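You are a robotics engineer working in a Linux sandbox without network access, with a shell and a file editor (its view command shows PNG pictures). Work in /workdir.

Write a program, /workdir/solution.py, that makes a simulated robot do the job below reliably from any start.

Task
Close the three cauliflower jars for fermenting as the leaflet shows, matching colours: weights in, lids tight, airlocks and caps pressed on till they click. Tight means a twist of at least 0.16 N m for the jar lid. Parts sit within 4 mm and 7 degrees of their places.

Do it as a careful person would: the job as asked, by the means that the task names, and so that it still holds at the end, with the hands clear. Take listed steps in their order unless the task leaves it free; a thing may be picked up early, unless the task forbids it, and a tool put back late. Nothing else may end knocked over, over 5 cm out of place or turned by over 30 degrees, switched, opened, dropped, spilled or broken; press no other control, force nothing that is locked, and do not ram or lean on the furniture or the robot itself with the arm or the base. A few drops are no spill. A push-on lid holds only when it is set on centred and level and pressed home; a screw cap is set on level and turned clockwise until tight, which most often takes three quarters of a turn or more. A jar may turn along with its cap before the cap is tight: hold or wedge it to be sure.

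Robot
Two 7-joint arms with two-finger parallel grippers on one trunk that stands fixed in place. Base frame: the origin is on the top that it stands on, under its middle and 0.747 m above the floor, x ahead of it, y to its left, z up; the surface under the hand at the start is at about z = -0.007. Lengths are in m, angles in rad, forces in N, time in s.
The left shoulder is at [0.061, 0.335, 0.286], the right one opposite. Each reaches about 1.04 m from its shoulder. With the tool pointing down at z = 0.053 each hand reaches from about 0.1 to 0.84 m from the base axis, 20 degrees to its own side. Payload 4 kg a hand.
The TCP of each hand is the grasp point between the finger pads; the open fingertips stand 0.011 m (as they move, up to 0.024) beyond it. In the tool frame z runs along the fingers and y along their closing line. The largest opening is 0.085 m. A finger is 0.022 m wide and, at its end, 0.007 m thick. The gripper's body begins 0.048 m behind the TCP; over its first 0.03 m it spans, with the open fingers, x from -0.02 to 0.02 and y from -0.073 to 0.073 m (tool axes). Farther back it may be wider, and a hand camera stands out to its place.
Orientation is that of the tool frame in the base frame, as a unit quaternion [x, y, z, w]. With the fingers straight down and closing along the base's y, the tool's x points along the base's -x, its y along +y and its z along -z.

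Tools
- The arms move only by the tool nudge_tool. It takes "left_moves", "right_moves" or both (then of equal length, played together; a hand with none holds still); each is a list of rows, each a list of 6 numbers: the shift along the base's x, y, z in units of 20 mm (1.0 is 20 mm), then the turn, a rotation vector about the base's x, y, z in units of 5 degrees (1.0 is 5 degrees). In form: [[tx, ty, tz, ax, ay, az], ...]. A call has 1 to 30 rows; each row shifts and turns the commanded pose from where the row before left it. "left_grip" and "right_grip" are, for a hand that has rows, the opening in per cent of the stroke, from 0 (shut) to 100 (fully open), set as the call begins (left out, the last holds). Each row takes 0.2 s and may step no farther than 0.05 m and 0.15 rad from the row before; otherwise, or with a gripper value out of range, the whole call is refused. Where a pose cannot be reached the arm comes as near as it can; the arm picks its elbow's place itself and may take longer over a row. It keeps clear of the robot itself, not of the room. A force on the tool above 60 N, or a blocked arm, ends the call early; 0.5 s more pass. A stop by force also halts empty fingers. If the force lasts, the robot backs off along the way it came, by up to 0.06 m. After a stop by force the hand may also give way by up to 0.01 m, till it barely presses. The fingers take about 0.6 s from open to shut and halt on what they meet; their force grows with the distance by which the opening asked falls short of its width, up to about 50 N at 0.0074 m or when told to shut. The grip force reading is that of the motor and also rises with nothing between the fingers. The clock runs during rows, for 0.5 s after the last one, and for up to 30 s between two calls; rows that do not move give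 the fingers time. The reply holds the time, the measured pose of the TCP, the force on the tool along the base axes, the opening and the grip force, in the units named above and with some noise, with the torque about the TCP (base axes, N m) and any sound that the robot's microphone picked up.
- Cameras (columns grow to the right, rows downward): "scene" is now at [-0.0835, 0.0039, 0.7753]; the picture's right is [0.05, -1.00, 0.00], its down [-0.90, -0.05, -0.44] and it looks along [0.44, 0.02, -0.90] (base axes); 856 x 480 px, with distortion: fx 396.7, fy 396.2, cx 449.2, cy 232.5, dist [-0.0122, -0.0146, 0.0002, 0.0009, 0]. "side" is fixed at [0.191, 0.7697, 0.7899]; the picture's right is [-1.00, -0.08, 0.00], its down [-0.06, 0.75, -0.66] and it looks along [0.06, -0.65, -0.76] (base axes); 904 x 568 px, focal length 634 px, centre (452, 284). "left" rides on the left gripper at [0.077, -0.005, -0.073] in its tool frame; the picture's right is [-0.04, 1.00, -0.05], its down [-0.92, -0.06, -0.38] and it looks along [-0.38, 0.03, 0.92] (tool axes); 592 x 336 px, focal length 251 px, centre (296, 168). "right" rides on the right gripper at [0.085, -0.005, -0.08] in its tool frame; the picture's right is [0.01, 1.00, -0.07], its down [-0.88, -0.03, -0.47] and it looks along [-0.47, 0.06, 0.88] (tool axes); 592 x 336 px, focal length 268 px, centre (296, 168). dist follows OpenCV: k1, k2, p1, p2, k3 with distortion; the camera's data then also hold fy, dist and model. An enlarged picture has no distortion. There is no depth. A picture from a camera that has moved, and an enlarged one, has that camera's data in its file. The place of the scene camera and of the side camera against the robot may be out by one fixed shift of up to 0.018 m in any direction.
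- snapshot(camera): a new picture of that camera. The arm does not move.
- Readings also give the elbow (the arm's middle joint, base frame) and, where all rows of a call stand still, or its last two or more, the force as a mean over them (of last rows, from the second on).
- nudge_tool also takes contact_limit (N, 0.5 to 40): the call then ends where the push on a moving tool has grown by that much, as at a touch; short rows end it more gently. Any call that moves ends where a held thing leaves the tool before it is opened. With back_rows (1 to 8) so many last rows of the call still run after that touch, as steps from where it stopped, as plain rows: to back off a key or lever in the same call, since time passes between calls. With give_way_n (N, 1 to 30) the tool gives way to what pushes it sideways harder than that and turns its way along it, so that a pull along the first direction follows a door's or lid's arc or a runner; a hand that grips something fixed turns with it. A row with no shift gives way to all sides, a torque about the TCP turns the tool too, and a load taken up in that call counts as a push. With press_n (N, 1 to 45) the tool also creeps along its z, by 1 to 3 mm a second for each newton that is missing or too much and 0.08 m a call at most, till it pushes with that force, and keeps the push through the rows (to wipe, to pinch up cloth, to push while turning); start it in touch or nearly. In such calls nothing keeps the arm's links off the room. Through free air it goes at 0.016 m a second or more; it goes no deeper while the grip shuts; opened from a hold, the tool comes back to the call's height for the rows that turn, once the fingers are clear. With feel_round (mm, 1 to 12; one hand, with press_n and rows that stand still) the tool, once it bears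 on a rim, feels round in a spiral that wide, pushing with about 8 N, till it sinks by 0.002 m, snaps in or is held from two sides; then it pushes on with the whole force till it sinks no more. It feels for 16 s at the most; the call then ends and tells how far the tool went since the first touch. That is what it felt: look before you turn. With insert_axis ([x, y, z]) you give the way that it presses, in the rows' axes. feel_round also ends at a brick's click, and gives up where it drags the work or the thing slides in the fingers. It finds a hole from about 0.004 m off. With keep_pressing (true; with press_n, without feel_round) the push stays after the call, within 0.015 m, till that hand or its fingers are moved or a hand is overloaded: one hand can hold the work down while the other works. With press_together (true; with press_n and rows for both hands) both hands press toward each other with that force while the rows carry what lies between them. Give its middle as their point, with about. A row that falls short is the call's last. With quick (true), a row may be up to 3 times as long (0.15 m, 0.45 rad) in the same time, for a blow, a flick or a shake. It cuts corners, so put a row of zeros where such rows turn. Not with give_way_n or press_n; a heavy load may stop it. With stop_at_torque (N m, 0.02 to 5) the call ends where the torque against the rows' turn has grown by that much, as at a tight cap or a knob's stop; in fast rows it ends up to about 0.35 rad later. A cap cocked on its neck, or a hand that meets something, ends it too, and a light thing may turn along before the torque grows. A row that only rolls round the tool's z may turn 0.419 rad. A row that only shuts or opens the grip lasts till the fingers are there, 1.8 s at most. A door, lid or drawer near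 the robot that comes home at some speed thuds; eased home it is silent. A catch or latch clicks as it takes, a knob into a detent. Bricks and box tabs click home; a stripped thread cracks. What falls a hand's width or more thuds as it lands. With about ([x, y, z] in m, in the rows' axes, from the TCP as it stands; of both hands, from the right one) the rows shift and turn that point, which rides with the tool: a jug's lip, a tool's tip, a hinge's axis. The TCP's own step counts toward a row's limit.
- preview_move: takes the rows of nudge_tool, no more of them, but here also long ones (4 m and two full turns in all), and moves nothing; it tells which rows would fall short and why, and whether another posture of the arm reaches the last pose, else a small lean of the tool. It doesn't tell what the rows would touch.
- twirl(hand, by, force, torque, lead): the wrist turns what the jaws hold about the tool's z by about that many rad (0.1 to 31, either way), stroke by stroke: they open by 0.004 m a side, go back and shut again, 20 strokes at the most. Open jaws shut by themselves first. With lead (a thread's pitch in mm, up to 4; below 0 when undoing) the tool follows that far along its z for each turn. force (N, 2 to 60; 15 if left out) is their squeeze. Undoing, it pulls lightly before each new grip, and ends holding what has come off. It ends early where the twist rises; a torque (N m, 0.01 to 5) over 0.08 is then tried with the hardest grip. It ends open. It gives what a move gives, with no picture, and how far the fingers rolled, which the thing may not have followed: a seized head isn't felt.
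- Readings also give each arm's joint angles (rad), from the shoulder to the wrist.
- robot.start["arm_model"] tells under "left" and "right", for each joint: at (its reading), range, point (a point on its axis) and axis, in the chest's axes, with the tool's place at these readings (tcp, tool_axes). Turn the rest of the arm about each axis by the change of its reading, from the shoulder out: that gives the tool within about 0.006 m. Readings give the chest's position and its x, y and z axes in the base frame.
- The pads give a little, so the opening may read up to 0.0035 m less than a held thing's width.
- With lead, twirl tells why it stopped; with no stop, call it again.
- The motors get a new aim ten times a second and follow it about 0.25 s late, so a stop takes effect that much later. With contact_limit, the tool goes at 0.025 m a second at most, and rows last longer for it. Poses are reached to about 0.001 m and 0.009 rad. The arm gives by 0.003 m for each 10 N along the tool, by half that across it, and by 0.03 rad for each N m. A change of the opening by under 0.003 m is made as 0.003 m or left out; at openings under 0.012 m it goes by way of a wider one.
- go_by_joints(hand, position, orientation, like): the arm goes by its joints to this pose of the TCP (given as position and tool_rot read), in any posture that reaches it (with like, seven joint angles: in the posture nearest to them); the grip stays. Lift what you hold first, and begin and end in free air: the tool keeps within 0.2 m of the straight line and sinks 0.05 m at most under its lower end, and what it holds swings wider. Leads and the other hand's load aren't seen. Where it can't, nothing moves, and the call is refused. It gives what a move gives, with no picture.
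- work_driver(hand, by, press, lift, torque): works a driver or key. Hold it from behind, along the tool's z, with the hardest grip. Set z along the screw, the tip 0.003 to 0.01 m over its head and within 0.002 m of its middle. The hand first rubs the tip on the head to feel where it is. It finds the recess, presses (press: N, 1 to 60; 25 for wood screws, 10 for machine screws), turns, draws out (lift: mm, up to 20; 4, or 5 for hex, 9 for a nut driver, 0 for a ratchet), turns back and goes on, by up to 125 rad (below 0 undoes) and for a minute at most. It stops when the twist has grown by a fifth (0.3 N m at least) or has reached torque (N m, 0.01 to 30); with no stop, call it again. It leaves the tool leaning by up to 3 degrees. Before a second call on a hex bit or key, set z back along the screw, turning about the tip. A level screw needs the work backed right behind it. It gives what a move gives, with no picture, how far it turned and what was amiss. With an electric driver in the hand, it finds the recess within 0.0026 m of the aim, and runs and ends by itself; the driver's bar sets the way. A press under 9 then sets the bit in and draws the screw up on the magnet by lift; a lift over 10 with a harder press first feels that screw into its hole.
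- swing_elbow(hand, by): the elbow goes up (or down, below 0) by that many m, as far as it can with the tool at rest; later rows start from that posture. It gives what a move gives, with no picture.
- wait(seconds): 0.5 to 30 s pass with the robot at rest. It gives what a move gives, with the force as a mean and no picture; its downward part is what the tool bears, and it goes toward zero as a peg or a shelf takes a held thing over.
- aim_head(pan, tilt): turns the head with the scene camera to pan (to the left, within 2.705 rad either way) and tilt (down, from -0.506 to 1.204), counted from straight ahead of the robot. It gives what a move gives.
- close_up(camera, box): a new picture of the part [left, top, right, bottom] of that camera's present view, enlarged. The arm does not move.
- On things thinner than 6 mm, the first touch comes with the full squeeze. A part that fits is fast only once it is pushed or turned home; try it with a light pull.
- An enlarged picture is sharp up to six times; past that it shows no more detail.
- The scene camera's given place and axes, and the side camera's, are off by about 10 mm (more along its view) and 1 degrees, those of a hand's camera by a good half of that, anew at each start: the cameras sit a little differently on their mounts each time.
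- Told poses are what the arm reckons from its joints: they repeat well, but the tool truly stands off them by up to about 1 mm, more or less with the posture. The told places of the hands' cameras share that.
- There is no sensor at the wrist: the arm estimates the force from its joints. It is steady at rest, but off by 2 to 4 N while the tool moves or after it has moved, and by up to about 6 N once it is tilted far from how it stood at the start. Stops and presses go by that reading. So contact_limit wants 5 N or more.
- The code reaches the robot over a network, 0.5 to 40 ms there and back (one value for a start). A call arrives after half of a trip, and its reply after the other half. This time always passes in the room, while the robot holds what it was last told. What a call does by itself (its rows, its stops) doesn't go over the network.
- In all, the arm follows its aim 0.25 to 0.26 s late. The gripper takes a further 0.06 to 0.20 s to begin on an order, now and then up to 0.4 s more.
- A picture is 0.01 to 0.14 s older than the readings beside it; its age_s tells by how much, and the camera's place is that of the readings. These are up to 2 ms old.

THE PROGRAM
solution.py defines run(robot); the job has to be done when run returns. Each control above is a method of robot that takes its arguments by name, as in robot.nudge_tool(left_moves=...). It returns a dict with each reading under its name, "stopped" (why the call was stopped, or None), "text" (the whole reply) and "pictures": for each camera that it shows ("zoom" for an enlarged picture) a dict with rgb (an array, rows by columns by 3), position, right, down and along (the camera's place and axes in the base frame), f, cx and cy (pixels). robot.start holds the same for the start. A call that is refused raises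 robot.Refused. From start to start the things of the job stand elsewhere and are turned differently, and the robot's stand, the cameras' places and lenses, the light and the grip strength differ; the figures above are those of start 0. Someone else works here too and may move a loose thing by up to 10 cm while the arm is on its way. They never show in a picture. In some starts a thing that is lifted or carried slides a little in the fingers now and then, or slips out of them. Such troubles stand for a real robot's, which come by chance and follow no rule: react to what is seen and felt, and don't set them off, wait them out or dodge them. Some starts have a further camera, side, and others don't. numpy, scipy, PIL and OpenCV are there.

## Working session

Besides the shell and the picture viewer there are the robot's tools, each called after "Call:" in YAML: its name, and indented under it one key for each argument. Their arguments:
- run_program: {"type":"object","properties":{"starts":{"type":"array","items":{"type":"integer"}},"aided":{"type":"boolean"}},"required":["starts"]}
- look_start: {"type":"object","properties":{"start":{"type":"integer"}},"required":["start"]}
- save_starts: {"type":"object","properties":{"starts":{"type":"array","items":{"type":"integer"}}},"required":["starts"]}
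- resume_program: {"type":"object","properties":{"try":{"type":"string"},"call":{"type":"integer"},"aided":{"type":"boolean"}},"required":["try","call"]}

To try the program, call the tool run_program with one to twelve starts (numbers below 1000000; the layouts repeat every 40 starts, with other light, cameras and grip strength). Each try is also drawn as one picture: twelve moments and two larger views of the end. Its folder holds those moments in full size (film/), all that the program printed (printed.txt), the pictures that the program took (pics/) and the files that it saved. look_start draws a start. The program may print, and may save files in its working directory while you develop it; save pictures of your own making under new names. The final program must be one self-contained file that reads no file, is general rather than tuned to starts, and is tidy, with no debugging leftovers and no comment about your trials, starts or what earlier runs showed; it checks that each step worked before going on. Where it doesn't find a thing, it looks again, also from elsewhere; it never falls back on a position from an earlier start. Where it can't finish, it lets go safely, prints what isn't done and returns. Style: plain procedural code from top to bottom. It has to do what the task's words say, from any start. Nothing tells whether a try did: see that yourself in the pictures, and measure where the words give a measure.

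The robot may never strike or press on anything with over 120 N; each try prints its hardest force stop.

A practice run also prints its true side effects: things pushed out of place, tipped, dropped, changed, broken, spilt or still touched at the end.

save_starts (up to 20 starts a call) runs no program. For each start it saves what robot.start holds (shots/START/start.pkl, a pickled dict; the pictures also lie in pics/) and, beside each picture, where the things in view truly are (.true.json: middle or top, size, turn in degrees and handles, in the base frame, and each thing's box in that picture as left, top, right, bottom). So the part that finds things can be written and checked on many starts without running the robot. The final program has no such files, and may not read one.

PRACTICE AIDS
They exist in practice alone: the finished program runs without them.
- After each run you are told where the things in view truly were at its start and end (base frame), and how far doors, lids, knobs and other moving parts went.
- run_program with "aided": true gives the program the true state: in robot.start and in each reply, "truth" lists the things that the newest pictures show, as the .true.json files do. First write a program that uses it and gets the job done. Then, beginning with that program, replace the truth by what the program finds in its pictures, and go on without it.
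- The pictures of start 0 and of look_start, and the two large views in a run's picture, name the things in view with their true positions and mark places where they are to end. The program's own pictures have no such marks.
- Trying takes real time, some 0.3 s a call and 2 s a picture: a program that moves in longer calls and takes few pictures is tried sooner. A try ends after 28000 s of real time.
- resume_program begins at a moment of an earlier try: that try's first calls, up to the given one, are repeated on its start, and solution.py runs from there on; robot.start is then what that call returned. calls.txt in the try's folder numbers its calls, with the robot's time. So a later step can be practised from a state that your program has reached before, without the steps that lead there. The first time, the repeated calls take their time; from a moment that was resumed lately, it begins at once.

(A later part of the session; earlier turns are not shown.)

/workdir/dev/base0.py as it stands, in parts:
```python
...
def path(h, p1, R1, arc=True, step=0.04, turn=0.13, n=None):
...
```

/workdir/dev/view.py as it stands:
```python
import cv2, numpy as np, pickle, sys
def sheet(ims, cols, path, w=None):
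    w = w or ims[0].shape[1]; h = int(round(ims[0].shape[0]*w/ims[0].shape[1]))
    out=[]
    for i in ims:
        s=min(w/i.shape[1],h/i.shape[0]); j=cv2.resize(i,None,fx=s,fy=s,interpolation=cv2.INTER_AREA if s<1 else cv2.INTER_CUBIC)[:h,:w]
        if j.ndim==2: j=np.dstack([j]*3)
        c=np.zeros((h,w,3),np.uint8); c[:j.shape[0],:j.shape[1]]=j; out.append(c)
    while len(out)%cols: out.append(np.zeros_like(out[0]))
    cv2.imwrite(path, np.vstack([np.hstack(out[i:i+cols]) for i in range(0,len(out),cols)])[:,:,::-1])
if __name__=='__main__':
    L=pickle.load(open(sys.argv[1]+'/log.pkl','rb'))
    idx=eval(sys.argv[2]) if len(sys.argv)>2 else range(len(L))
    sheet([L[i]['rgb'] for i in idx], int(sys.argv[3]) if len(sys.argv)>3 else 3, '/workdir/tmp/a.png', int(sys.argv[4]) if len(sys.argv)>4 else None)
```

Call:
run_program:
  starts: [28,29,30,31,32,33]

```text
start 28: the program ran to its end; ended at 957 s after 504 calls; force stops 0; side effects: none; picture: runs/030_start28/film.png
truly, at the start (base frame, m): jar holder middle [0.329, -0.027, 0.013], turned -4.0 degrees; turmeric cauliflower jar middle [0.352, 0.129, 0.058], turned 48.0 degrees; pickle weight middle [0.249, 0.103, 0.013], turned 73.0 degrees; beet cauliflower jar middle [0.352, 0.309, 0.058], turned -25.0 degrees; pickle weight middle [0.35, -0.282, 0.013], turned 160.0 degrees; chilli cauliflower jar middle [0.329, 0.227, 0.058], turned -57.0 degrees; pickle weight middle [0.329, -0.388, 0.013], turned -86.0 degrees; jar lid middle [0.426, -0.437, 0.019], turned 76.0 degrees; airlock middle [0.487, -0.278, 0.019], turned 107.0 degrees; airlock cap middle [0.23, 0.186, 0.01], turned -18.0 degrees; jar lid middle [0.471, -0.2, 0.016], turned 78.0 degrees; airlock middle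 [0.483, -0.335, 0.045], turned -80.0 degrees; airlock cap middle [0.183, 0.28, 0.01], turned 155.0 degrees; jar lid middle [0.378, -0.346, 0.019], turned -141.0 degrees; airlock middle [0.498, -0.394, 0.019], turned -106.0 degrees; airlock cap middle [0.271, -0.331, 0.01], turned -151.0 degrees
truly, at the end (base frame, m): jar holder middle [0.329, -0.028, 0.013], turned -5.0 degrees; turmeric cauliflower jar middle [0.241, -0.02, 0.064], turned -7.0 degrees; beet cauliflower jar middle [0.328, -0.029, 0.064], turned -97.0 degrees; pickle weight middle [0.415, -0.035, 0.108], turned 177.0 degrees; chilli cauliflower jar middle [0.416, -0.036, 0.064], turned -97.0 degrees; pickle weight middle [0.241, -0.021, 0.108], turned -23.0 degrees; jar lid middle [0.241, -0.02, 0.12], turned -22.0 degrees; airlock middle [0.241, -0.02, 0.157], turned -151.0 degrees; airlock cap middle [0.241, -0.02, 0.19], turned -47.0 degrees; jar lid middle [0.328, -0.029, 0.12], turned -82.0 degrees; airlock middle [0.328, -0.029, 0.157], turned -39.0 degrees; airlock cap middle [0.328, -0.029, 0.19], turned 83.0 degrees; jar lid middle [0.416, -0.036, 0.12], turned 98.0 degrees; airlock middle [0.416, -0.036, 0.157], turned -128.0 degrees; airlock cap middle [0.416, -0.036, 0.19], turned -110.0 degrees; parts board middle [0.394, -0.352, 0.009], turned -80.0 degrees
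The yellow jar is closed.
The purple jar is closed.
The red jar is closed.

start 29: the program ran to its end; ended at 909 s after 458 calls; force stops 0; side effects: none; picture: runs/030_start29/film.png
truly, at the start (base frame, m): jar holder middle [0.323, -0.044, 0.009], turned 3.0 degrees; turmeric cauliflower jar middle [0.311, 0.297, 0.054], turned -116.0 degrees; pickle weight middle [0.336, -0.392, 0.009], turned -103.0 degrees; beet cauliflower jar middle [0.378, 0.141, 0.054], turned 160.0 degrees; pickle weight middle [0.225, 0.252, 0.009], turned -110.0 degrees; chilli cauliflower jar middle [0.339, 0.376, 0.054], turned 65.0 degrees; pickle weight middle [0.197, 0.183, 0.009], turned 137.0 degrees; jar lid middle [0.434, -0.335, 0.014], turned 61.0 degrees; airlock middle [0.34, -0.261, 0.014], turned -165.0 degrees; airlock cap middle [0.262, -0.354, -0.003], turned 26.0 degrees; jar lid middle [0.403, -0.401, 0.014], turned -152.0 degrees; airlock middle [0.571, -0.381, 0.006], turned 154.0 degrees; airlock cap middle [0.208, 0.344, 0.005], turned -138.0 degrees; jar lid middle [0.429, -0.22, 0.014], turned 106.0 degrees; airlock middle [0.499, -0.408, 0.04], turned -90.0 degrees; airlock cap middle [0.247, -0.23, -0.003], turned 71.0 degrees
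truly, at the end (base frame, m): jar holder middle [0.323, -0.044, 0.009], turned 3.0 degrees; turmeric cauliflower jar middle [0.235, -0.048, 0.06], turned -177.0 degrees; pickle weight middle [0.235, -0.049, 0.104], turned -121.0 degrees; beet cauliflower jar middle [0.323, -0.045, 0.06], turned -178.0 degrees; pickle weight middle [0.322, -0.045, 0.104], turned -105.0 degrees; chilli cauliflower jar middle [0.411, -0.04, 0.06], turned 3.0 degrees; pickle weight middle [0.41, -0.04, 0.104], turned 141.0 degrees; jar lid middle [0.235, -0.048, 0.116], turned -117.0 degrees; airlock middle [0.235, -0.048, 0.153], turned -143.0 degrees; airlock cap middle [0.235, -0.048, 0.185], turned 100.0 degrees; jar lid middle [0.323, -0.045, 0.116], turned 7.0 degrees; airlock middle [0.323, -0.045, 0.153], turned 36.0 degrees; airlock cap middle [0.323, -0.045, 0.185], turned 158.0 degrees; jar lid middle [0.411, -0.04, 0.116], turned -48.0 degrees; airlock middle [0.411, -0.04, 0.153], turned -110.0 degrees; airlock cap middle [0.411, -0.04, 0.185], turned 73.0 degrees
The yellow jar is closed.
The purple jar is closed.
The red jar is closed.

start 30: the program ran to its end; ended at 980 s after 496 calls; force stops 0; side effects: none; picture: runs/030_start30/film.png
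truly, at the start (base frame, m): jar holder middle [0.319, -0.078, 0.011], turned 179.0 degrees; turmeric cauliflower jar middle [0.438, 0.279, 0.056], turned -160.0 degrees; pickle weight middle [0.283, 0.379, 0.011], turned -25.0 degrees; beet cauliflower jar middle [0.399, 0.185, 0.056], turned -158.0 degrees; pickle weight middle [0.209, -0.316, 0.011], turned -158.0 degrees; chilli cauliflower jar middle [0.442, 0.394, 0.056], turned 109.0 degrees; pickle weight middle [0.357, 0.388, 0.011], turned -123.0 degrees; jar lid middle [0.316, -0.41, 0.017], turned -150.0 degrees; airlock middle [0.344, -0.309, 0.017], turned -171.0 degrees; airlock cap middle [0.202, -0.26, 0.007], turned 145.0 degrees; jar lid middle [0.304, -0.21, 0.017], turned -84.0 degrees; airlock middle [0.456, -0.272, 0.009], turned -9.0 degrees; airlock cap middle [0.222, -0.421, 0.007], turned -141.0 degrees; jar lid middle [0.3, -0.318, 0.017], turned 116.0 degrees; airlock middle [0.493, -0.327, 0.009], turned -141.0 degrees; airlock cap middle [0.33, 0.234, 0.007], turned -77.0 degrees
truly, at the end (base frame, m): jar holder middle [0.32, -0.078, 0.011], turned 179.0 degrees; turmeric cauliflower jar middle [0.407, -0.08, 0.062], turned 178.0 degrees; pickle weight middle [0.32, -0.077, 0.106], turned -97.0 degrees; beet cauliflower jar middle [0.32, -0.078, 0.062], turned 178.0 degrees; pickle weight middle [0.231, -0.077, 0.106], turned -138.0 degrees; chilli cauliflower jar middle [0.232, -0.078, 0.062], turned 88.0 degrees; pickle weight middle [0.407, -0.079, 0.106], turned 168.0 degrees; jar lid middle [0.407, -0.08, 0.118], turned 73.0 degrees; airlock middle [0.407, -0.08, 0.155], turned -60.0 degrees; airlock cap middle [0.407, -0.08, 0.187], turned 122.0 degrees; jar lid middle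 [0.32, -0.078, 0.118], turned 117.0 degrees; airlock middle [0.32, -0.078, 0.155], turned 18.0 degrees; airlock cap middle [0.32, -0.078, 0.187], turned -80.0 degrees; jar lid middle [0.232, -0.078, 0.118], turned 1.0 degrees; airlock middle [0.232, -0.078, 0.155], turned 79.0 degrees; airlock cap middle [0.232, -0.078, 0.187], turned -100.0 degrees
purple cap: there is no room for the fingers.
The yellow jar is closed.
The purple jar is closed.
The red jar is closed.

start 31: the program ran to its end; ended at 892 s after 460 calls; force stops 0; side effects: none; picture: runs/030_start31/film.png
truly, at the start (base frame, m): jar holder middle [0.342, -0.024, 0.013], turned 158.0 degrees; turmeric cauliflower jar middle [0.442, 0.262, 0.058], turned -42.0 degrees; pickle weight middle [0.292, 0.183, 0.012], turned -117.0 degrees; beet cauliflower jar middle [0.425, 0.181, 0.058], turned 84.0 degrees; pickle weight middle [0.306, -0.394, 0.012], turned -112.0 degrees; chilli cauliflower jar middle [0.368, 0.332, 0.058], turned -51.0 degrees; pickle weight middle [0.438, 0.374, 0.012], turned 48.0 degrees; jar lid middle [0.291, -0.237, 0.018], turned -20.0 degrees; airlock middle [0.386, -0.175, 0.014], turned 135.0 degrees; airlock cap middle [0.266, 0.34, 0.009], turned -84.0 degrees; jar lid middle [0.357, -0.423, 0.018], turned 81.0 degrees; airlock middle [0.426, -0.343, 0.018], turned -151.0 degrees; airlock cap middle [0.458, -0.27, 0.009], turned -124.0 degrees; jar lid middle [0.34, -0.323, 0.018], turned -163.0 degrees; airlock middle [0.45, -0.405, 0.044], turned -87.0 degrees; airlock cap middle [0.24, -0.23, 0.009], turned 31.0 degrees
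truly, at the end (base frame, m): jar holder middle [0.342, -0.024, 0.013], turned 158.0 degrees; turmeric cauliflower jar middle [0.424, -0.057, 0.064], turned -112.0 degrees; pickle weight middle [0.342, -0.023, 0.107], turned -138.0 degrees; beet cauliflower jar middle [0.342, -0.024, 0.064], turned 68.0 degrees; pickle weight middle [0.424, -0.057, 0.107], turned -67.0 degrees; chilli cauliflower jar middle [0.26, 0.008, 0.064], turned -113.0 degrees; pickle weight middle [0.26, 0.009, 0.107], turned -22.0 degrees; jar lid middle [0.424, -0.057, 0.119], turned -177.0 degrees; airlock middle [0.424, -0.057, 0.157], turned -126.0 degrees; airlock cap middle [0.424, -0.057, 0.189], turned -128.0 degrees; jar lid middle [0.342, -0.024, 0.119], turned 37.0 degrees; airlock middle [0.342, -0.024, 0.157], turned -122.0 degrees; airlock cap middle [0.342, -0.024, 0.189], turned -123.0 degrees; jar lid middle [0.26, 0.008, 0.119], turned 39.0 degrees; airlock middle [0.26, 0.008, 0.157], turned -19.0 degrees; airlock cap middle [0.26, 0.008, 0.189], turned 54.0 degrees
The yellow jar is closed.
The purple jar is closed.
The red jar is closed.

start 32: the program ran to its end; ended at 993 s after 513 calls; force stops 0; side effects: none; picture: runs/030_start32/film.png
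truly, at the start (base frame, m): jar holder middle [0.291, -0.054, 0.012], turned -101.0 degrees; turmeric cauliflower jar middle [0.313, 0.244, 0.057], turned -122.0 degrees; pickle weight middle [0.239, -0.321, 0.012], turned -43.0 degrees; beet cauliflower jar middle [0.369, 0.353, 0.057], turned -7.0 degrees; pickle weight middle [0.248, -0.407, 0.012], turned -175.0 degrees; chilli cauliflower jar middle [0.337, 0.156, 0.057], turned 32.0 degrees; pickle weight middle [0.251, 0.142, 0.012], turned -107.0 degrees; jar lid middle [0.326, -0.252, 0.017], turned -117.0 degrees; airlock middle [0.42, -0.287, 0.017], turned -116.0 degrees; airlock cap middle [0.196, 0.324, 0.008], turned 111.0 degrees; jar lid middle [0.357, -0.434, 0.017], turned 15.0 degrees; airlock middle [0.359, -0.353, 0.017], turned -33.0 degrees; airlock cap middle [0.235, -0.257, 0.008], turned 9.0 degrees; jar lid middle [0.435, -0.19, 0.009], turned -127.0 degrees; airlock middle [0.47, -0.408, 0.017], turned -139.0 degrees; airlock cap middle [0.224, 0.233, 0.008], turned -55.0 degrees
truly, at the end (base frame, m): jar holder middle [0.291, -0.054, 0.012], turned -101.0 degrees; turmeric cauliflower jar middle [0.308, 0.032, 0.063], turned 169.0 degrees; pickle weight middle [0.292, -0.054, 0.107], turned -14.0 degrees; beet cauliflower jar middle [0.291, -0.054, 0.063], turned -103.0 degrees; pickle weight middle [0.274, -0.141, 0.107], turned -98.0 degrees; chilli cauliflower jar middle [0.275, -0.141, 0.063], turned -13.0 degrees; pickle weight middle [0.307, 0.032, 0.107], turned -120.0 degrees; jar lid middle [0.308, 0.032, 0.119], turned 75.0 degrees; airlock middle [0.308, 0.032, 0.156], turned -95.0 degrees; airlock cap middle [0.308, 0.032, 0.188], turned 55.0 degrees; jar lid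 middle [0.291, -0.054, 0.119], turned -72.0 degrees; airlock middle [0.291, -0.054, 0.156], turned -140.0 degrees; airlock cap middle [0.291, -0.054, 0.188], turned 20.0 degrees; jar lid middle [0.275, -0.141, 0.119], turned 153.0 degrees; airlock middle [0.275, -0.141, 0.156], turned 172.0 degrees; airlock cap middle [0.275, -0.141, 0.188], turned -64.0 degrees
yellow airlock: it has been moved.
The yellow jar is closed.
The purple jar is closed.
The red jar is closed.

start 33: the program ran to its end; ended at 969 s after 511 calls; force stops 0; side effects: none; picture: runs/030_start33/film.png
truly, at the start (base frame, m): jar holder middle [0.326, 0.169, 0.016], turned -5.0 degrees; turmeric cauliflower jar middle [0.458, 0.434, 0.058], turned -129.0 degrees; pickle weight middle [0.306, 0.359, 0.016], turned -103.0 degrees; beet cauliflower jar middle [0.409, 0.33, 0.061], turned -25.0 degrees; pickle weight middle [0.412, 0.507, 0.016], turned -131.0 degrees; chilli cauliflower jar middle [0.293, 0.58, 0.058], turned 167.0 degrees; pickle weight middle [0.25, 0.31, 0.016], turned 178.0 degrees; jar lid middle [0.339, -0.156, 0.022], turned -144.0 degrees; airlock middle [0.29, -0.095, 0.022], turned -93.0 degrees; airlock cap middle [0.276, -0.257, 0.013], turned 169.0 degrees; jar lid middle [0.475, 0.005, 0.014], turned 56.0 degrees; airlock middle [0.423, -0.124, 0.022], turned -105.0 degrees; airlock cap middle [0.236, -0.157, 0.013], turned -90.0 degrees; jar lid middle [0.367, -0.07, 0.022], turned -67.0 degrees; airlock middle [0.444, -0.216, 0.022], turned -83.0 degrees; airlock cap middle [0.231, -0.06, 0.013], turned 149.0 degrees
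truly, at the end (base frame, m): jar holder middle [0.326, 0.169, 0.016], turned -5.0 degrees; turmeric cauliflower jar middle [0.238, 0.177, 0.067], turned 176.0 degrees; pickle weight middle [0.326, 0.169, 0.111], turned -131.0 degrees; beet cauliflower jar middle [0.326, 0.169, 0.067], turned -7.0 degrees; pickle weight middle [0.238, 0.177, 0.111], turned 158.0 degrees; chilli cauliflower jar middle [0.413, 0.162, 0.067], turned 85.0 degrees; pickle weight middle [0.413, 0.163, 0.111], turned 145.0 degrees; jar lid middle [0.238, 0.177, 0.123], turned 32.0 degrees; airlock middle [0.238, 0.177, 0.16], turned -150.0 degrees; airlock cap middle [0.238, 0.177, 0.192], turned -151.0 degrees; jar lid middle [0.326, 0.169, 0.123], turned -109.0 degrees; airlock middle [0.326, 0.169, 0.16], turned -107.0 degrees; airlock cap middle [0.326, 0.169, 0.192], turned -72.0 degrees; jar lid middle [0.413, 0.162, 0.123], turned 150.0 degrees; airlock middle [0.413, 0.162, 0.16], turned -169.0 degrees; airlock cap middle [0.413, 0.162, 0.192], turned 144.0 degrees
red airlock: it has been moved.
The yellow jar is closed.
The purple jar is closed.
The red jar is closed.
```

Call:
run_program:
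  starts: [34,35,36,37,38,39]

```text
start 34: the program ran to its end; ended at 974 s after 499 calls; force stops 0; side effects: none; picture: runs/031_start34/film.png
truly, at the start (base frame, m): jar holder middle [0.34, 0.045, 0.014], turned 27.0 degrees; turmeric cauliflower jar middle [0.422, 0.383, 0.059], turned 113.0 degrees; pickle weight middle [0.286, 0.37, 0.014], turned 126.0 degrees; beet cauliflower jar middle [0.338, 0.429, 0.059], turned 83.0 degrees; pickle weight middle [0.215, -0.158, 0.014], turned 65.0 degrees; chilli cauliflower jar middle [0.389, 0.299, 0.059], turned -147.0 degrees; pickle weight middle [0.194, -0.337, 0.014], turned -73.0 degrees; jar lid middle [0.302, -0.278, 0.019], turned 26.0 degrees; airlock middle [0.477, -0.071, 0.011], turned -124.0 degrees; airlock cap middle [0.269, 0.238, 0.01], turned 104.0 degrees; jar lid middle [0.331, -0.17, 0.019], turned -48.0 degrees; airlock middle [0.407, -0.263, 0.019], turned -140.0 degrees; airlock cap middle [0.221, -0.254, 0.01], turned -168.0 degrees; jar lid middle [0.264, -0.36, 0.019], turned 122.0 degrees; airlock middle [0.399, -0.336, 0.019], turned 161.0 degrees; airlock cap middle [0.321, 0.277, 0.01], turned -62.0 degrees
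truly, at the end (base frame, m): jar holder middle [0.34, 0.045, 0.014], turned 27.0 degrees; turmeric cauliflower jar middle [0.262, 0.005, 0.065], turned 26.0 degrees; pickle weight middle [0.262, 0.005, 0.109], turned 65.0 degrees; beet cauliflower jar middle [0.34, 0.045, 0.065], turned 116.0 degrees; pickle weight middle [0.418, 0.085, 0.109], turned 70.0 degrees; chilli cauliflower jar middle [0.418, 0.085, 0.065], turned -154.0 degrees; pickle weight middle [0.341, 0.045, 0.109], turned -128.0 degrees; jar lid middle [0.262, 0.005, 0.12], turned -112.0 degrees; airlock middle [0.262, 0.005, 0.158], turned -142.0 degrees; airlock cap middle [0.262, 0.005, 0.19], turned 60.0 degrees; jar lid middle [0.34, 0.045, 0.12], turned 158.0 degrees; airlock middle [0.34, 0.045, 0.158], turned -149.0 degrees; airlock cap middle [0.34, 0.045, 0.19], turned -141.0 degrees; jar lid middle [0.418, 0.085, 0.12], turned 35.0 degrees; airlock middle [0.418, 0.085, 0.158], turned -119.0 degrees; airlock cap middle [0.418, 0.085, 0.19], turned -80.0 degrees
purple airlock: it has been moved.
The yellow jar is closed.
The purple jar is closed.
The red jar is closed.

start 35: the program ran to its end; ended at 944 s after 490 calls; force stops 0; side effects: none; picture: runs/031_start35/film.png
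truly, at the start (base frame, m): jar holder middle [0.341, 0.109, 0.017], turned -85.0 degrees; turmeric cauliflower jar middle [0.392, 0.379, 0.062], turned 138.0 degrees; pickle weight middle [0.26, 0.354, 0.017], turned 18.0 degrees; beet cauliflower jar middle [0.182, 0.254, 0.057], turned 152.0 degrees; pickle weight middle [0.244, 0.428, 0.017], turned 112.0 degrees; chilli cauliflower jar middle [0.397, 0.47, 0.062], turned -79.0 degrees; pickle weight middle [0.277, -0.13, 0.017], turned -129.0 degrees; jar lid middle [0.347, -0.164, 0.022], turned -124.0 degrees; airlock middle [0.418, -0.157, 0.022], turned -22.0 degrees; airlock cap middle [0.263, -0.193, 0.013], turned -140.0 degrees; jar lid middle [0.365, -0.082, 0.022], turned -53.0 degrees; airlock middle [0.204, -0.032, 0.014], turned 169.0 degrees; airlock cap middle [0.284, -0.272, 0.013], turned 13.0 degrees; jar lid middle [0.356, -0.265, 0.022], turned 117.0 degrees; airlock middle [0.445, -0.224, 0.022], turned 98.0 degrees; airlock cap middle [0.248, 0.305, 0.013], turned 48.0 degrees
truly, at the end (base frame, m): jar holder middle [0.341, 0.109, 0.017], turned -85.0 degrees; turmeric cauliflower jar middle [0.334, 0.196, 0.068], turned 94.0 degrees; pickle weight middle [0.34, 0.11, 0.112], turned -43.0 degrees; beet cauliflower jar middle [0.34, 0.11, 0.068], turned 95.0 degrees; pickle weight middle [0.35, 0.021, 0.112], turned 27.0 degrees; chilli cauliflower jar middle [0.349, 0.021, 0.068], turned -176.0 degrees; pickle weight middle [0.334, 0.195, 0.112], turned -98.0 degrees; jar lid middle [0.334, 0.196, 0.124], turned 81.0 degrees; airlock middle [0.334, 0.196, 0.161], turned -117.0 degrees; airlock cap middle [0.334, 0.196, 0.193], turned -89.0 degrees; jar lid middle [0.34, 0.11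, 0.124], turned 155.0 degrees; airlock middle [0.34, 0.11, 0.161], turned -130.0 degrees; airlock cap middle [0.34, 0.11, 0.193], turned 63.0 degrees; jar lid middle [0.349, 0.021, 0.124], turned -13.0 degrees; airlock middle [0.349, 0.021, 0.161], turned -126.0 degrees; airlock cap middle [0.349, 0.021, 0.193], turned 31.0 degrees
The yellow jar is closed.
The purple jar is closed.
The red jar is closed.

start 36: the program ran to its end; ended at 943 s after 466 calls; force stops 0; side effects: none; picture: runs/031_start36/film.png
truly, at the start (base frame, m): jar holder middle [0.278, -0.06, 0.013], turned -125.0 degrees; turmeric cauliflower jar middle [0.303, 0.228, 0.058], turned -170.0 degrees; pickle weight middle [0.288, -0.437, 0.013], turned 71.0 degrees; beet cauliflower jar middle [0.381, 0.176, 0.054], turned 10.0 degrees; pickle weight middle [0.219, -0.255, 0.013], turned -42.0 degrees; chilli cauliflower jar middle [0.324, 0.323, 0.058], turned 138.0 degrees; pickle weight middle [0.246, 0.098, 0.009], turned 77.0 degrees; jar lid middle [0.362, -0.442, 0.019], turned -15.0 degrees; airlock middle [0.409, -0.301, 0.019], turned -101.0 degrees; airlock cap middle [0.21, -0.325, 0.008], turned -173.0 degrees; jar lid middle [0.343, -0.376, 0.019], turned 146.0 degrees; airlock middle [0.396, -0.381, 0.019], turned -141.0 degrees; airlock cap middle [0.21, 0.191, 0.01], turned -145.0 degrees; jar lid middle [0.336, -0.267, 0.019], turned -96.0 degrees; airlock middle [0.436, -0.431, 0.045], turned -86.0 degrees; airlock cap middle [0.154, 0.288, 0.01], turned 33.0 degrees
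truly, at the end (base frame, m): jar holder middle [0.278, -0.06, 0.013], turned -125.0 degrees; turmeric cauliflower jar middle [0.328, 0.013, 0.064], turned -126.0 degrees; pickle weight middle [0.327, 0.014, 0.108], turned 147.0 degrees; beet cauliflower jar middle [0.278, -0.06, 0.064], turned 53.0 degrees; pickle weight middle [0.226, -0.133, 0.108], turned -33.0 degrees; chilli cauliflower jar middle [0.227, -0.132, 0.064], turned 53.0 degrees; pickle weight middle [0.279, -0.06, 0.108], turned 141.0 degrees; jar lid middle [0.328, 0.013, 0.12], turned 175.0 degrees; airlock middle [0.328, 0.013, 0.157], turned -163.0 degrees; airlock cap middle [0.328, 0.013, 0.19], turned -122.0 degrees; jar lid middle [0.278, -0.06, 0.12], turned 42.0 degrees; airlock middle [0.278, -0.06, 0.157], turned -83.0 degrees; airlock cap middle [0.278, -0.06, 0.19], turned -112.0 degrees; jar lid middle [0.227, -0.132, 0.12], turned 138.0 degrees; airlock middle [0.227, -0.132, 0.157], turned -9.0 degrees; airlock cap middle [0.227, -0.132, 0.19], turned 43.0 degrees
The yellow jar is closed.
The purple jar is closed.
The red jar is closed.

start 37: the program ran to its end; ended at 981 s after 485 calls; force stops 0; side effects: none; picture: runs/031_start37/film.png
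truly, at the start (base frame, m): jar holder middle [0.397, 0.021, 0.017], turned 162.0 degrees; turmeric cauliflower jar middle [0.431, 0.369, 0.062], turned -39.0 degrees; pickle weight middle [0.268, 0.412, 0.017], turned 136.0 degrees; beet cauliflower jar middle [0.387, 0.263, 0.062], turned -64.0 degrees; pickle weight middle [0.269, 0.259, 0.017], turned 24.0 degrees; chilli cauliflower jar middle [0.389, 0.424, 0.062], turned -44.0 degrees; pickle weight middle [0.224, -0.291, 0.017], turned -72.0 degrees; jar lid middle [0.301, -0.104, 0.023], turned -44.0 degrees; airlock middle [0.435, -0.149, 0.022], turned -43.0 degrees; airlock cap middle [0.421, -0.078, 0.011], turned -75.0 degrees; jar lid middle [0.287, -0.308, 0.023], turned -117.0 degrees; airlock middle [0.397, -0.21, 0.049], turned -92.0 degrees; airlock cap middle [0.331, 0.358, 0.014], turned -118.0 degrees; jar lid middle [0.318, -0.178, 0.023], turned 46.0 degrees; airlock middle [0.222, -0.212, 0.023], turned 42.0 degrees; airlock cap middle [0.198, -0.044, 0.006], turned 14.0 degrees
truly, at the end (base frame, m): jar holder middle [0.397, 0.021, 0.017], turned 162.0 degrees; turmeric cauliflower jar middle [0.48, -0.007, 0.068], turned -18.0 degrees; pickle weight middle [0.313, 0.048, 0.112], turned 71.0 degrees; beet cauliflower jar middle [0.396, 0.02, 0.068], turned -108.0 degrees; pickle weight middle [0.396, 0.019, 0.112], turned 27.0 degrees; chilli cauliflower jar middle [0.313, 0.049, 0.068], turned -109.0 degrees; pickle weight middle [0.48, -0.006, 0.112], turned -22.0 degrees; jar lid middle [0.48, -0.007, 0.124], turned 119.0 degrees; airlock middle [0.48, -0.007, 0.161], turned -121.0 degrees; airlock cap middle [0.48, -0.007, 0.193], turned -20.0 degrees; jar lid middle [0.396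, 0.02, 0.124], turned 112.0 degrees; airlock middle [0.396, 0.02, 0.161], turned -67.0 degrees; airlock cap middle [0.396, 0.02, 0.193], turned -157.0 degrees; jar lid middle [0.313, 0.049, 0.124], turned -87.0 degrees; airlock middle [0.313, 0.049, 0.161], turned 170.0 degrees; airlock cap middle [0.313, 0.049, 0.193], turned 65.0 degrees
red cap: the cap isn't where it should be.
The yellow jar is closed.
The purple jar is closed.
The red jar is closed.

start 38: the program ran to its end; ended at 808 s after 421 calls; force stops 0; side effects: none; picture: runs/031_start38/film.png
truly, at the start (base frame, m): jar holder middle [0.342, 0.022, 0.013], turned -94.0 degrees; turmeric cauliflower jar middle [0.399, 0.191, 0.058], turned 141.0 degrees; pickle weight middle [0.312, 0.402, 0.013], turned 172.0 degrees; beet cauliflower jar middle [0.448, 0.412, 0.058], turned -124.0 degrees; pickle weight middle [0.246, 0.215, 0.013], turned 150.0 degrees; chilli cauliflower jar middle [0.325, 0.325, 0.058], turned 162.0 degrees; pickle weight middle [0.321, 0.214, 0.013], turned 39.0 degrees; jar lid middle [0.263, -0.199, 0.018], turned -38.0 degrees; airlock middle [0.412, -0.117, 0.01], turned 162.0 degrees; airlock cap middle [0.218, -0.258, 0.009], turned 2.0 degrees; jar lid middle [0.298, -0.386, 0.018], turned -121.0 degrees; airlock middle [0.335, -0.212, 0.018], turned -151.0 degrees; airlock cap middle [0.241, -0.363, 0.009], turned -47.0 degrees; jar lid middle [0.296, -0.278, 0.018], turned -85.0 degrees; airlock middle [0.392, -0.375, 0.044], turned -94.0 degrees; airlock cap middle [0.198, -0.168, 0.009], turned -78.0 degrees
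truly, at the end (base frame, m): jar holder middle [0.342, 0.022, 0.013], turned -94.0 degrees; turmeric cauliflower jar middle [0.348, 0.11, 0.064], turned 174.0 degrees; pickle weight middle [0.341, 0.022, 0.108], turned 98.0 degrees; beet cauliflower jar middle [0.341, 0.023, 0.064], turned 85.0 degrees; pickle weight middle [0.335, -0.066, 0.108], turned 127.0 degrees; chilli cauliflower jar middle [0.334, -0.066, 0.064], turned 84.0 degrees; pickle weight middle [0.349, 0.11, 0.108], turned 29.0 degrees; jar lid middle [0.348, 0.11, 0.119], turned -179.0 degrees; airlock middle [0.348, 0.11, 0.157], turned -89.0 degrees; airlock cap middle [0.348, 0.11, 0.189], turned 20.0 degrees; jar lid middle [0.341, 0.023, 0.119], turned 147.0 degrees; airlock middle [0.341, 0.023, 0.157], turned -129.0 degrees; airlock cap middle [0.341, 0.023, 0.189], turned 39.0 degrees; jar lid middle [0.334, -0.066, 0.119], turned 160.0 degrees; airlock middle [0.334, -0.066, 0.157], turned -33.0 degrees; airlock cap middle [0.334, -0.066, 0.189], turned -60.0 degrees
The yellow jar is closed.
The purple jar is closed.
The red jar is closed.

start 39: the program ran to its end; ended at 900 s after 466 calls; force stops 0; side effects: none; picture: runs/031_start39/film.png
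truly, at the start (base frame, m): jar holder middle [0.362, 0.097, 0.01], turned -101.0 degrees; turmeric cauliflower jar middle [0.406, 0.341, 0.055], turned -120.0 degrees; pickle weight middle [0.251, 0.275, 0.001], turned -89.0 degrees; beet cauliflower jar middle [0.321, 0.489, 0.055], turned -122.0 degrees; pickle weight middle [0.467, 0.255, 0.001], turned 149.0 degrees; chilli cauliflower jar middle [0.44, 0.479, 0.055], turned -65.0 degrees; pickle weight middle [0.256, -0.255, 0.009], turned -99.0 degrees; jar lid middle [0.382, -0.113, 0.015], turned 90.0 degrees; airlock middle [0.474, -0.141, 0.015], turned 162.0 degrees; airlock cap middle [0.459, -0.048, -0.002], turned -125.0 degrees; jar lid middle [0.321, -0.281, 0.015], turned 142.0 degrees; airlock middle [0.273, -0.089, 0.015], turned -170.0 degrees; airlock cap middle [0.278, 0.313, 0.006], turned 118.0 degrees; jar lid middle [0.36, -0.206, 0.015], turned -9.0 degrees; airlock middle [0.455, -0.258, 0.014], turned -61.0 degrees; airlock cap middle [0.282, -0.212, 0.006], turned 89.0 degrees
truly, at the end (base frame, m): jar holder middle [0.362, 0.097, 0.01], turned -101.0 degrees; turmeric cauliflower jar middle [0.378, 0.183, 0.061], turned -101.0 degrees; pickle weight middle [0.345, 0.012, 0.104], turned -144.0 degrees; beet cauliflower jar middle [0.362, 0.096, 0.061], turned 79.0 degrees; pickle weight middle [0.378, 0.183, 0.104], turned 138.0 degrees; chilli cauliflower jar middle [0.346, 0.011, 0.061], turned 169.0 degrees; pickle weight middle [0.362, 0.097, 0.104], turned -68.0 degrees; jar lid middle [0.378, 0.183, 0.116], turned -56.0 degrees; airlock middle [0.378, 0.183, 0.154], turned -106.0 degrees; airlock cap middle [0.378, 0.183, 0.186], turned -91.0 degrees; jar lid middle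 [0.362, 0.096, 0.116], turned 63.0 degrees; airlock middle [0.362, 0.096, 0.154], turned -139.0 degrees; airlock cap middle [0.362, 0.096, 0.186], turned 106.0 degrees; jar lid middle [0.346, 0.011, 0.116], turned -156.0 degrees; airlock middle [0.346, 0.011, 0.154], turned -135.0 degrees; airlock cap middle [0.346, 0.011, 0.186], turned 101.0 degrees
The yellow jar is closed.
The purple jar is closed.
The red jar is closed.
```

```bash
cd /workdir && ls runs/030_start28/pics | grep png | tr '\n' ' ' | cut -c1-1500
```

```text
000_left.png 000_right.png 000_scene.png 000_side.png 003_zoom.png 007_zoom.png 011_zoom.png 015_zoom.png 020_zoom.png 024_zoom.png 028_zoom.png 032_zoom.png 035_zoom.png 039_zoom.png 043_zoom.png 047_zoom.png 050_zoom.png 054_zoom.png 057_zoom.png 061_zoom.png 065_zoom.png 069_zoom.png 074_zoom.png 078_zoom.png 081_zoom.png 085_zoom.png 088_zoom.png 092_zoom.png 098_zoom.png 106_zoom.png 107_zoom.png 119_zoom.png 127_zoom.png 128_zoom.png 139_zoom.png 147_zoom.png 148_zoom.png 161_zoom.png 168_zoom.png 169_zoom.png 180_zoom.png 184_zoom.png 194_zoom.png 195_zoom.png 207_zoom.png 211_zoom.png 217_zoom.png 218_zoom.png 229_zoom.png 232_zoom.png 239_zoom.png 240_zoom.png 248_zoom.png 258_zoom.png 272_zoom.png 280_zoom.png 281_zoom.png 293_zoom.png 301_zoom.png 308_zoom.png 309_zoom.png 321_zoom.png 333_zoom.png 335_zoom.png 348_zoom.png 354_zoom.png 358_zoom.png 370_zoom.png 371_zoom.png 385_zoom.png 394_zoom.png 395_zoom.png 409_zoom.png 423_zoom.png 429_zoom.png 433_zoom.png 446_zoom.png 447_zoom.png 462_zoom.png 468_zoom.png 469_zoom.png 478_zoom.png 487_zoom.png 500_zoom.png 505_zoom.png 506_zoom.png 515_zoom.png 524_zoom.png 533_zoom.png 534_zoom.png 544_zoom.png 
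```

```bash
cd /workdir && cp solution.py tmp/final_031.py && cp -r src tmp/src_031 && ls runs/030_start28/film && python3 - <<'E'
import sys; sys.path.insert(0,'/workdir/dev')
from off import *
ims=[cv2.imread(sorted(glob.glob(r+'/pics/*_zoom.png'))[-1])[...,::-1] for r in sorted(glob.glob('runs/03[01]_*'))]
sheet([cv2.imread('runs/030_start28/pics/%d_zoom.png'%k)[...,::-1] for k in (180,207,229)],3,'tmp/b.png',450)
print(cv2.imread(sorted(glob.glob('runs/030_start28/film/*'))[-1]).shape)
sheet([cv2.imread(sorted(glob.glob(r+'/film/*'))[11])[...,::-1] for r in sorted(glob.glob('runs/03[01]_*'))],3,'tmp/a.png',620)
E
```

```text
00_0s.png
01_26s.png
02_52s.png
03_102s.png
04_146s.png
05_199s.png
06_256s.png
07_317s.png
08_419s.png
09_646s.png
10_800s.png
11_957s.png
(400, 640, 3)
```

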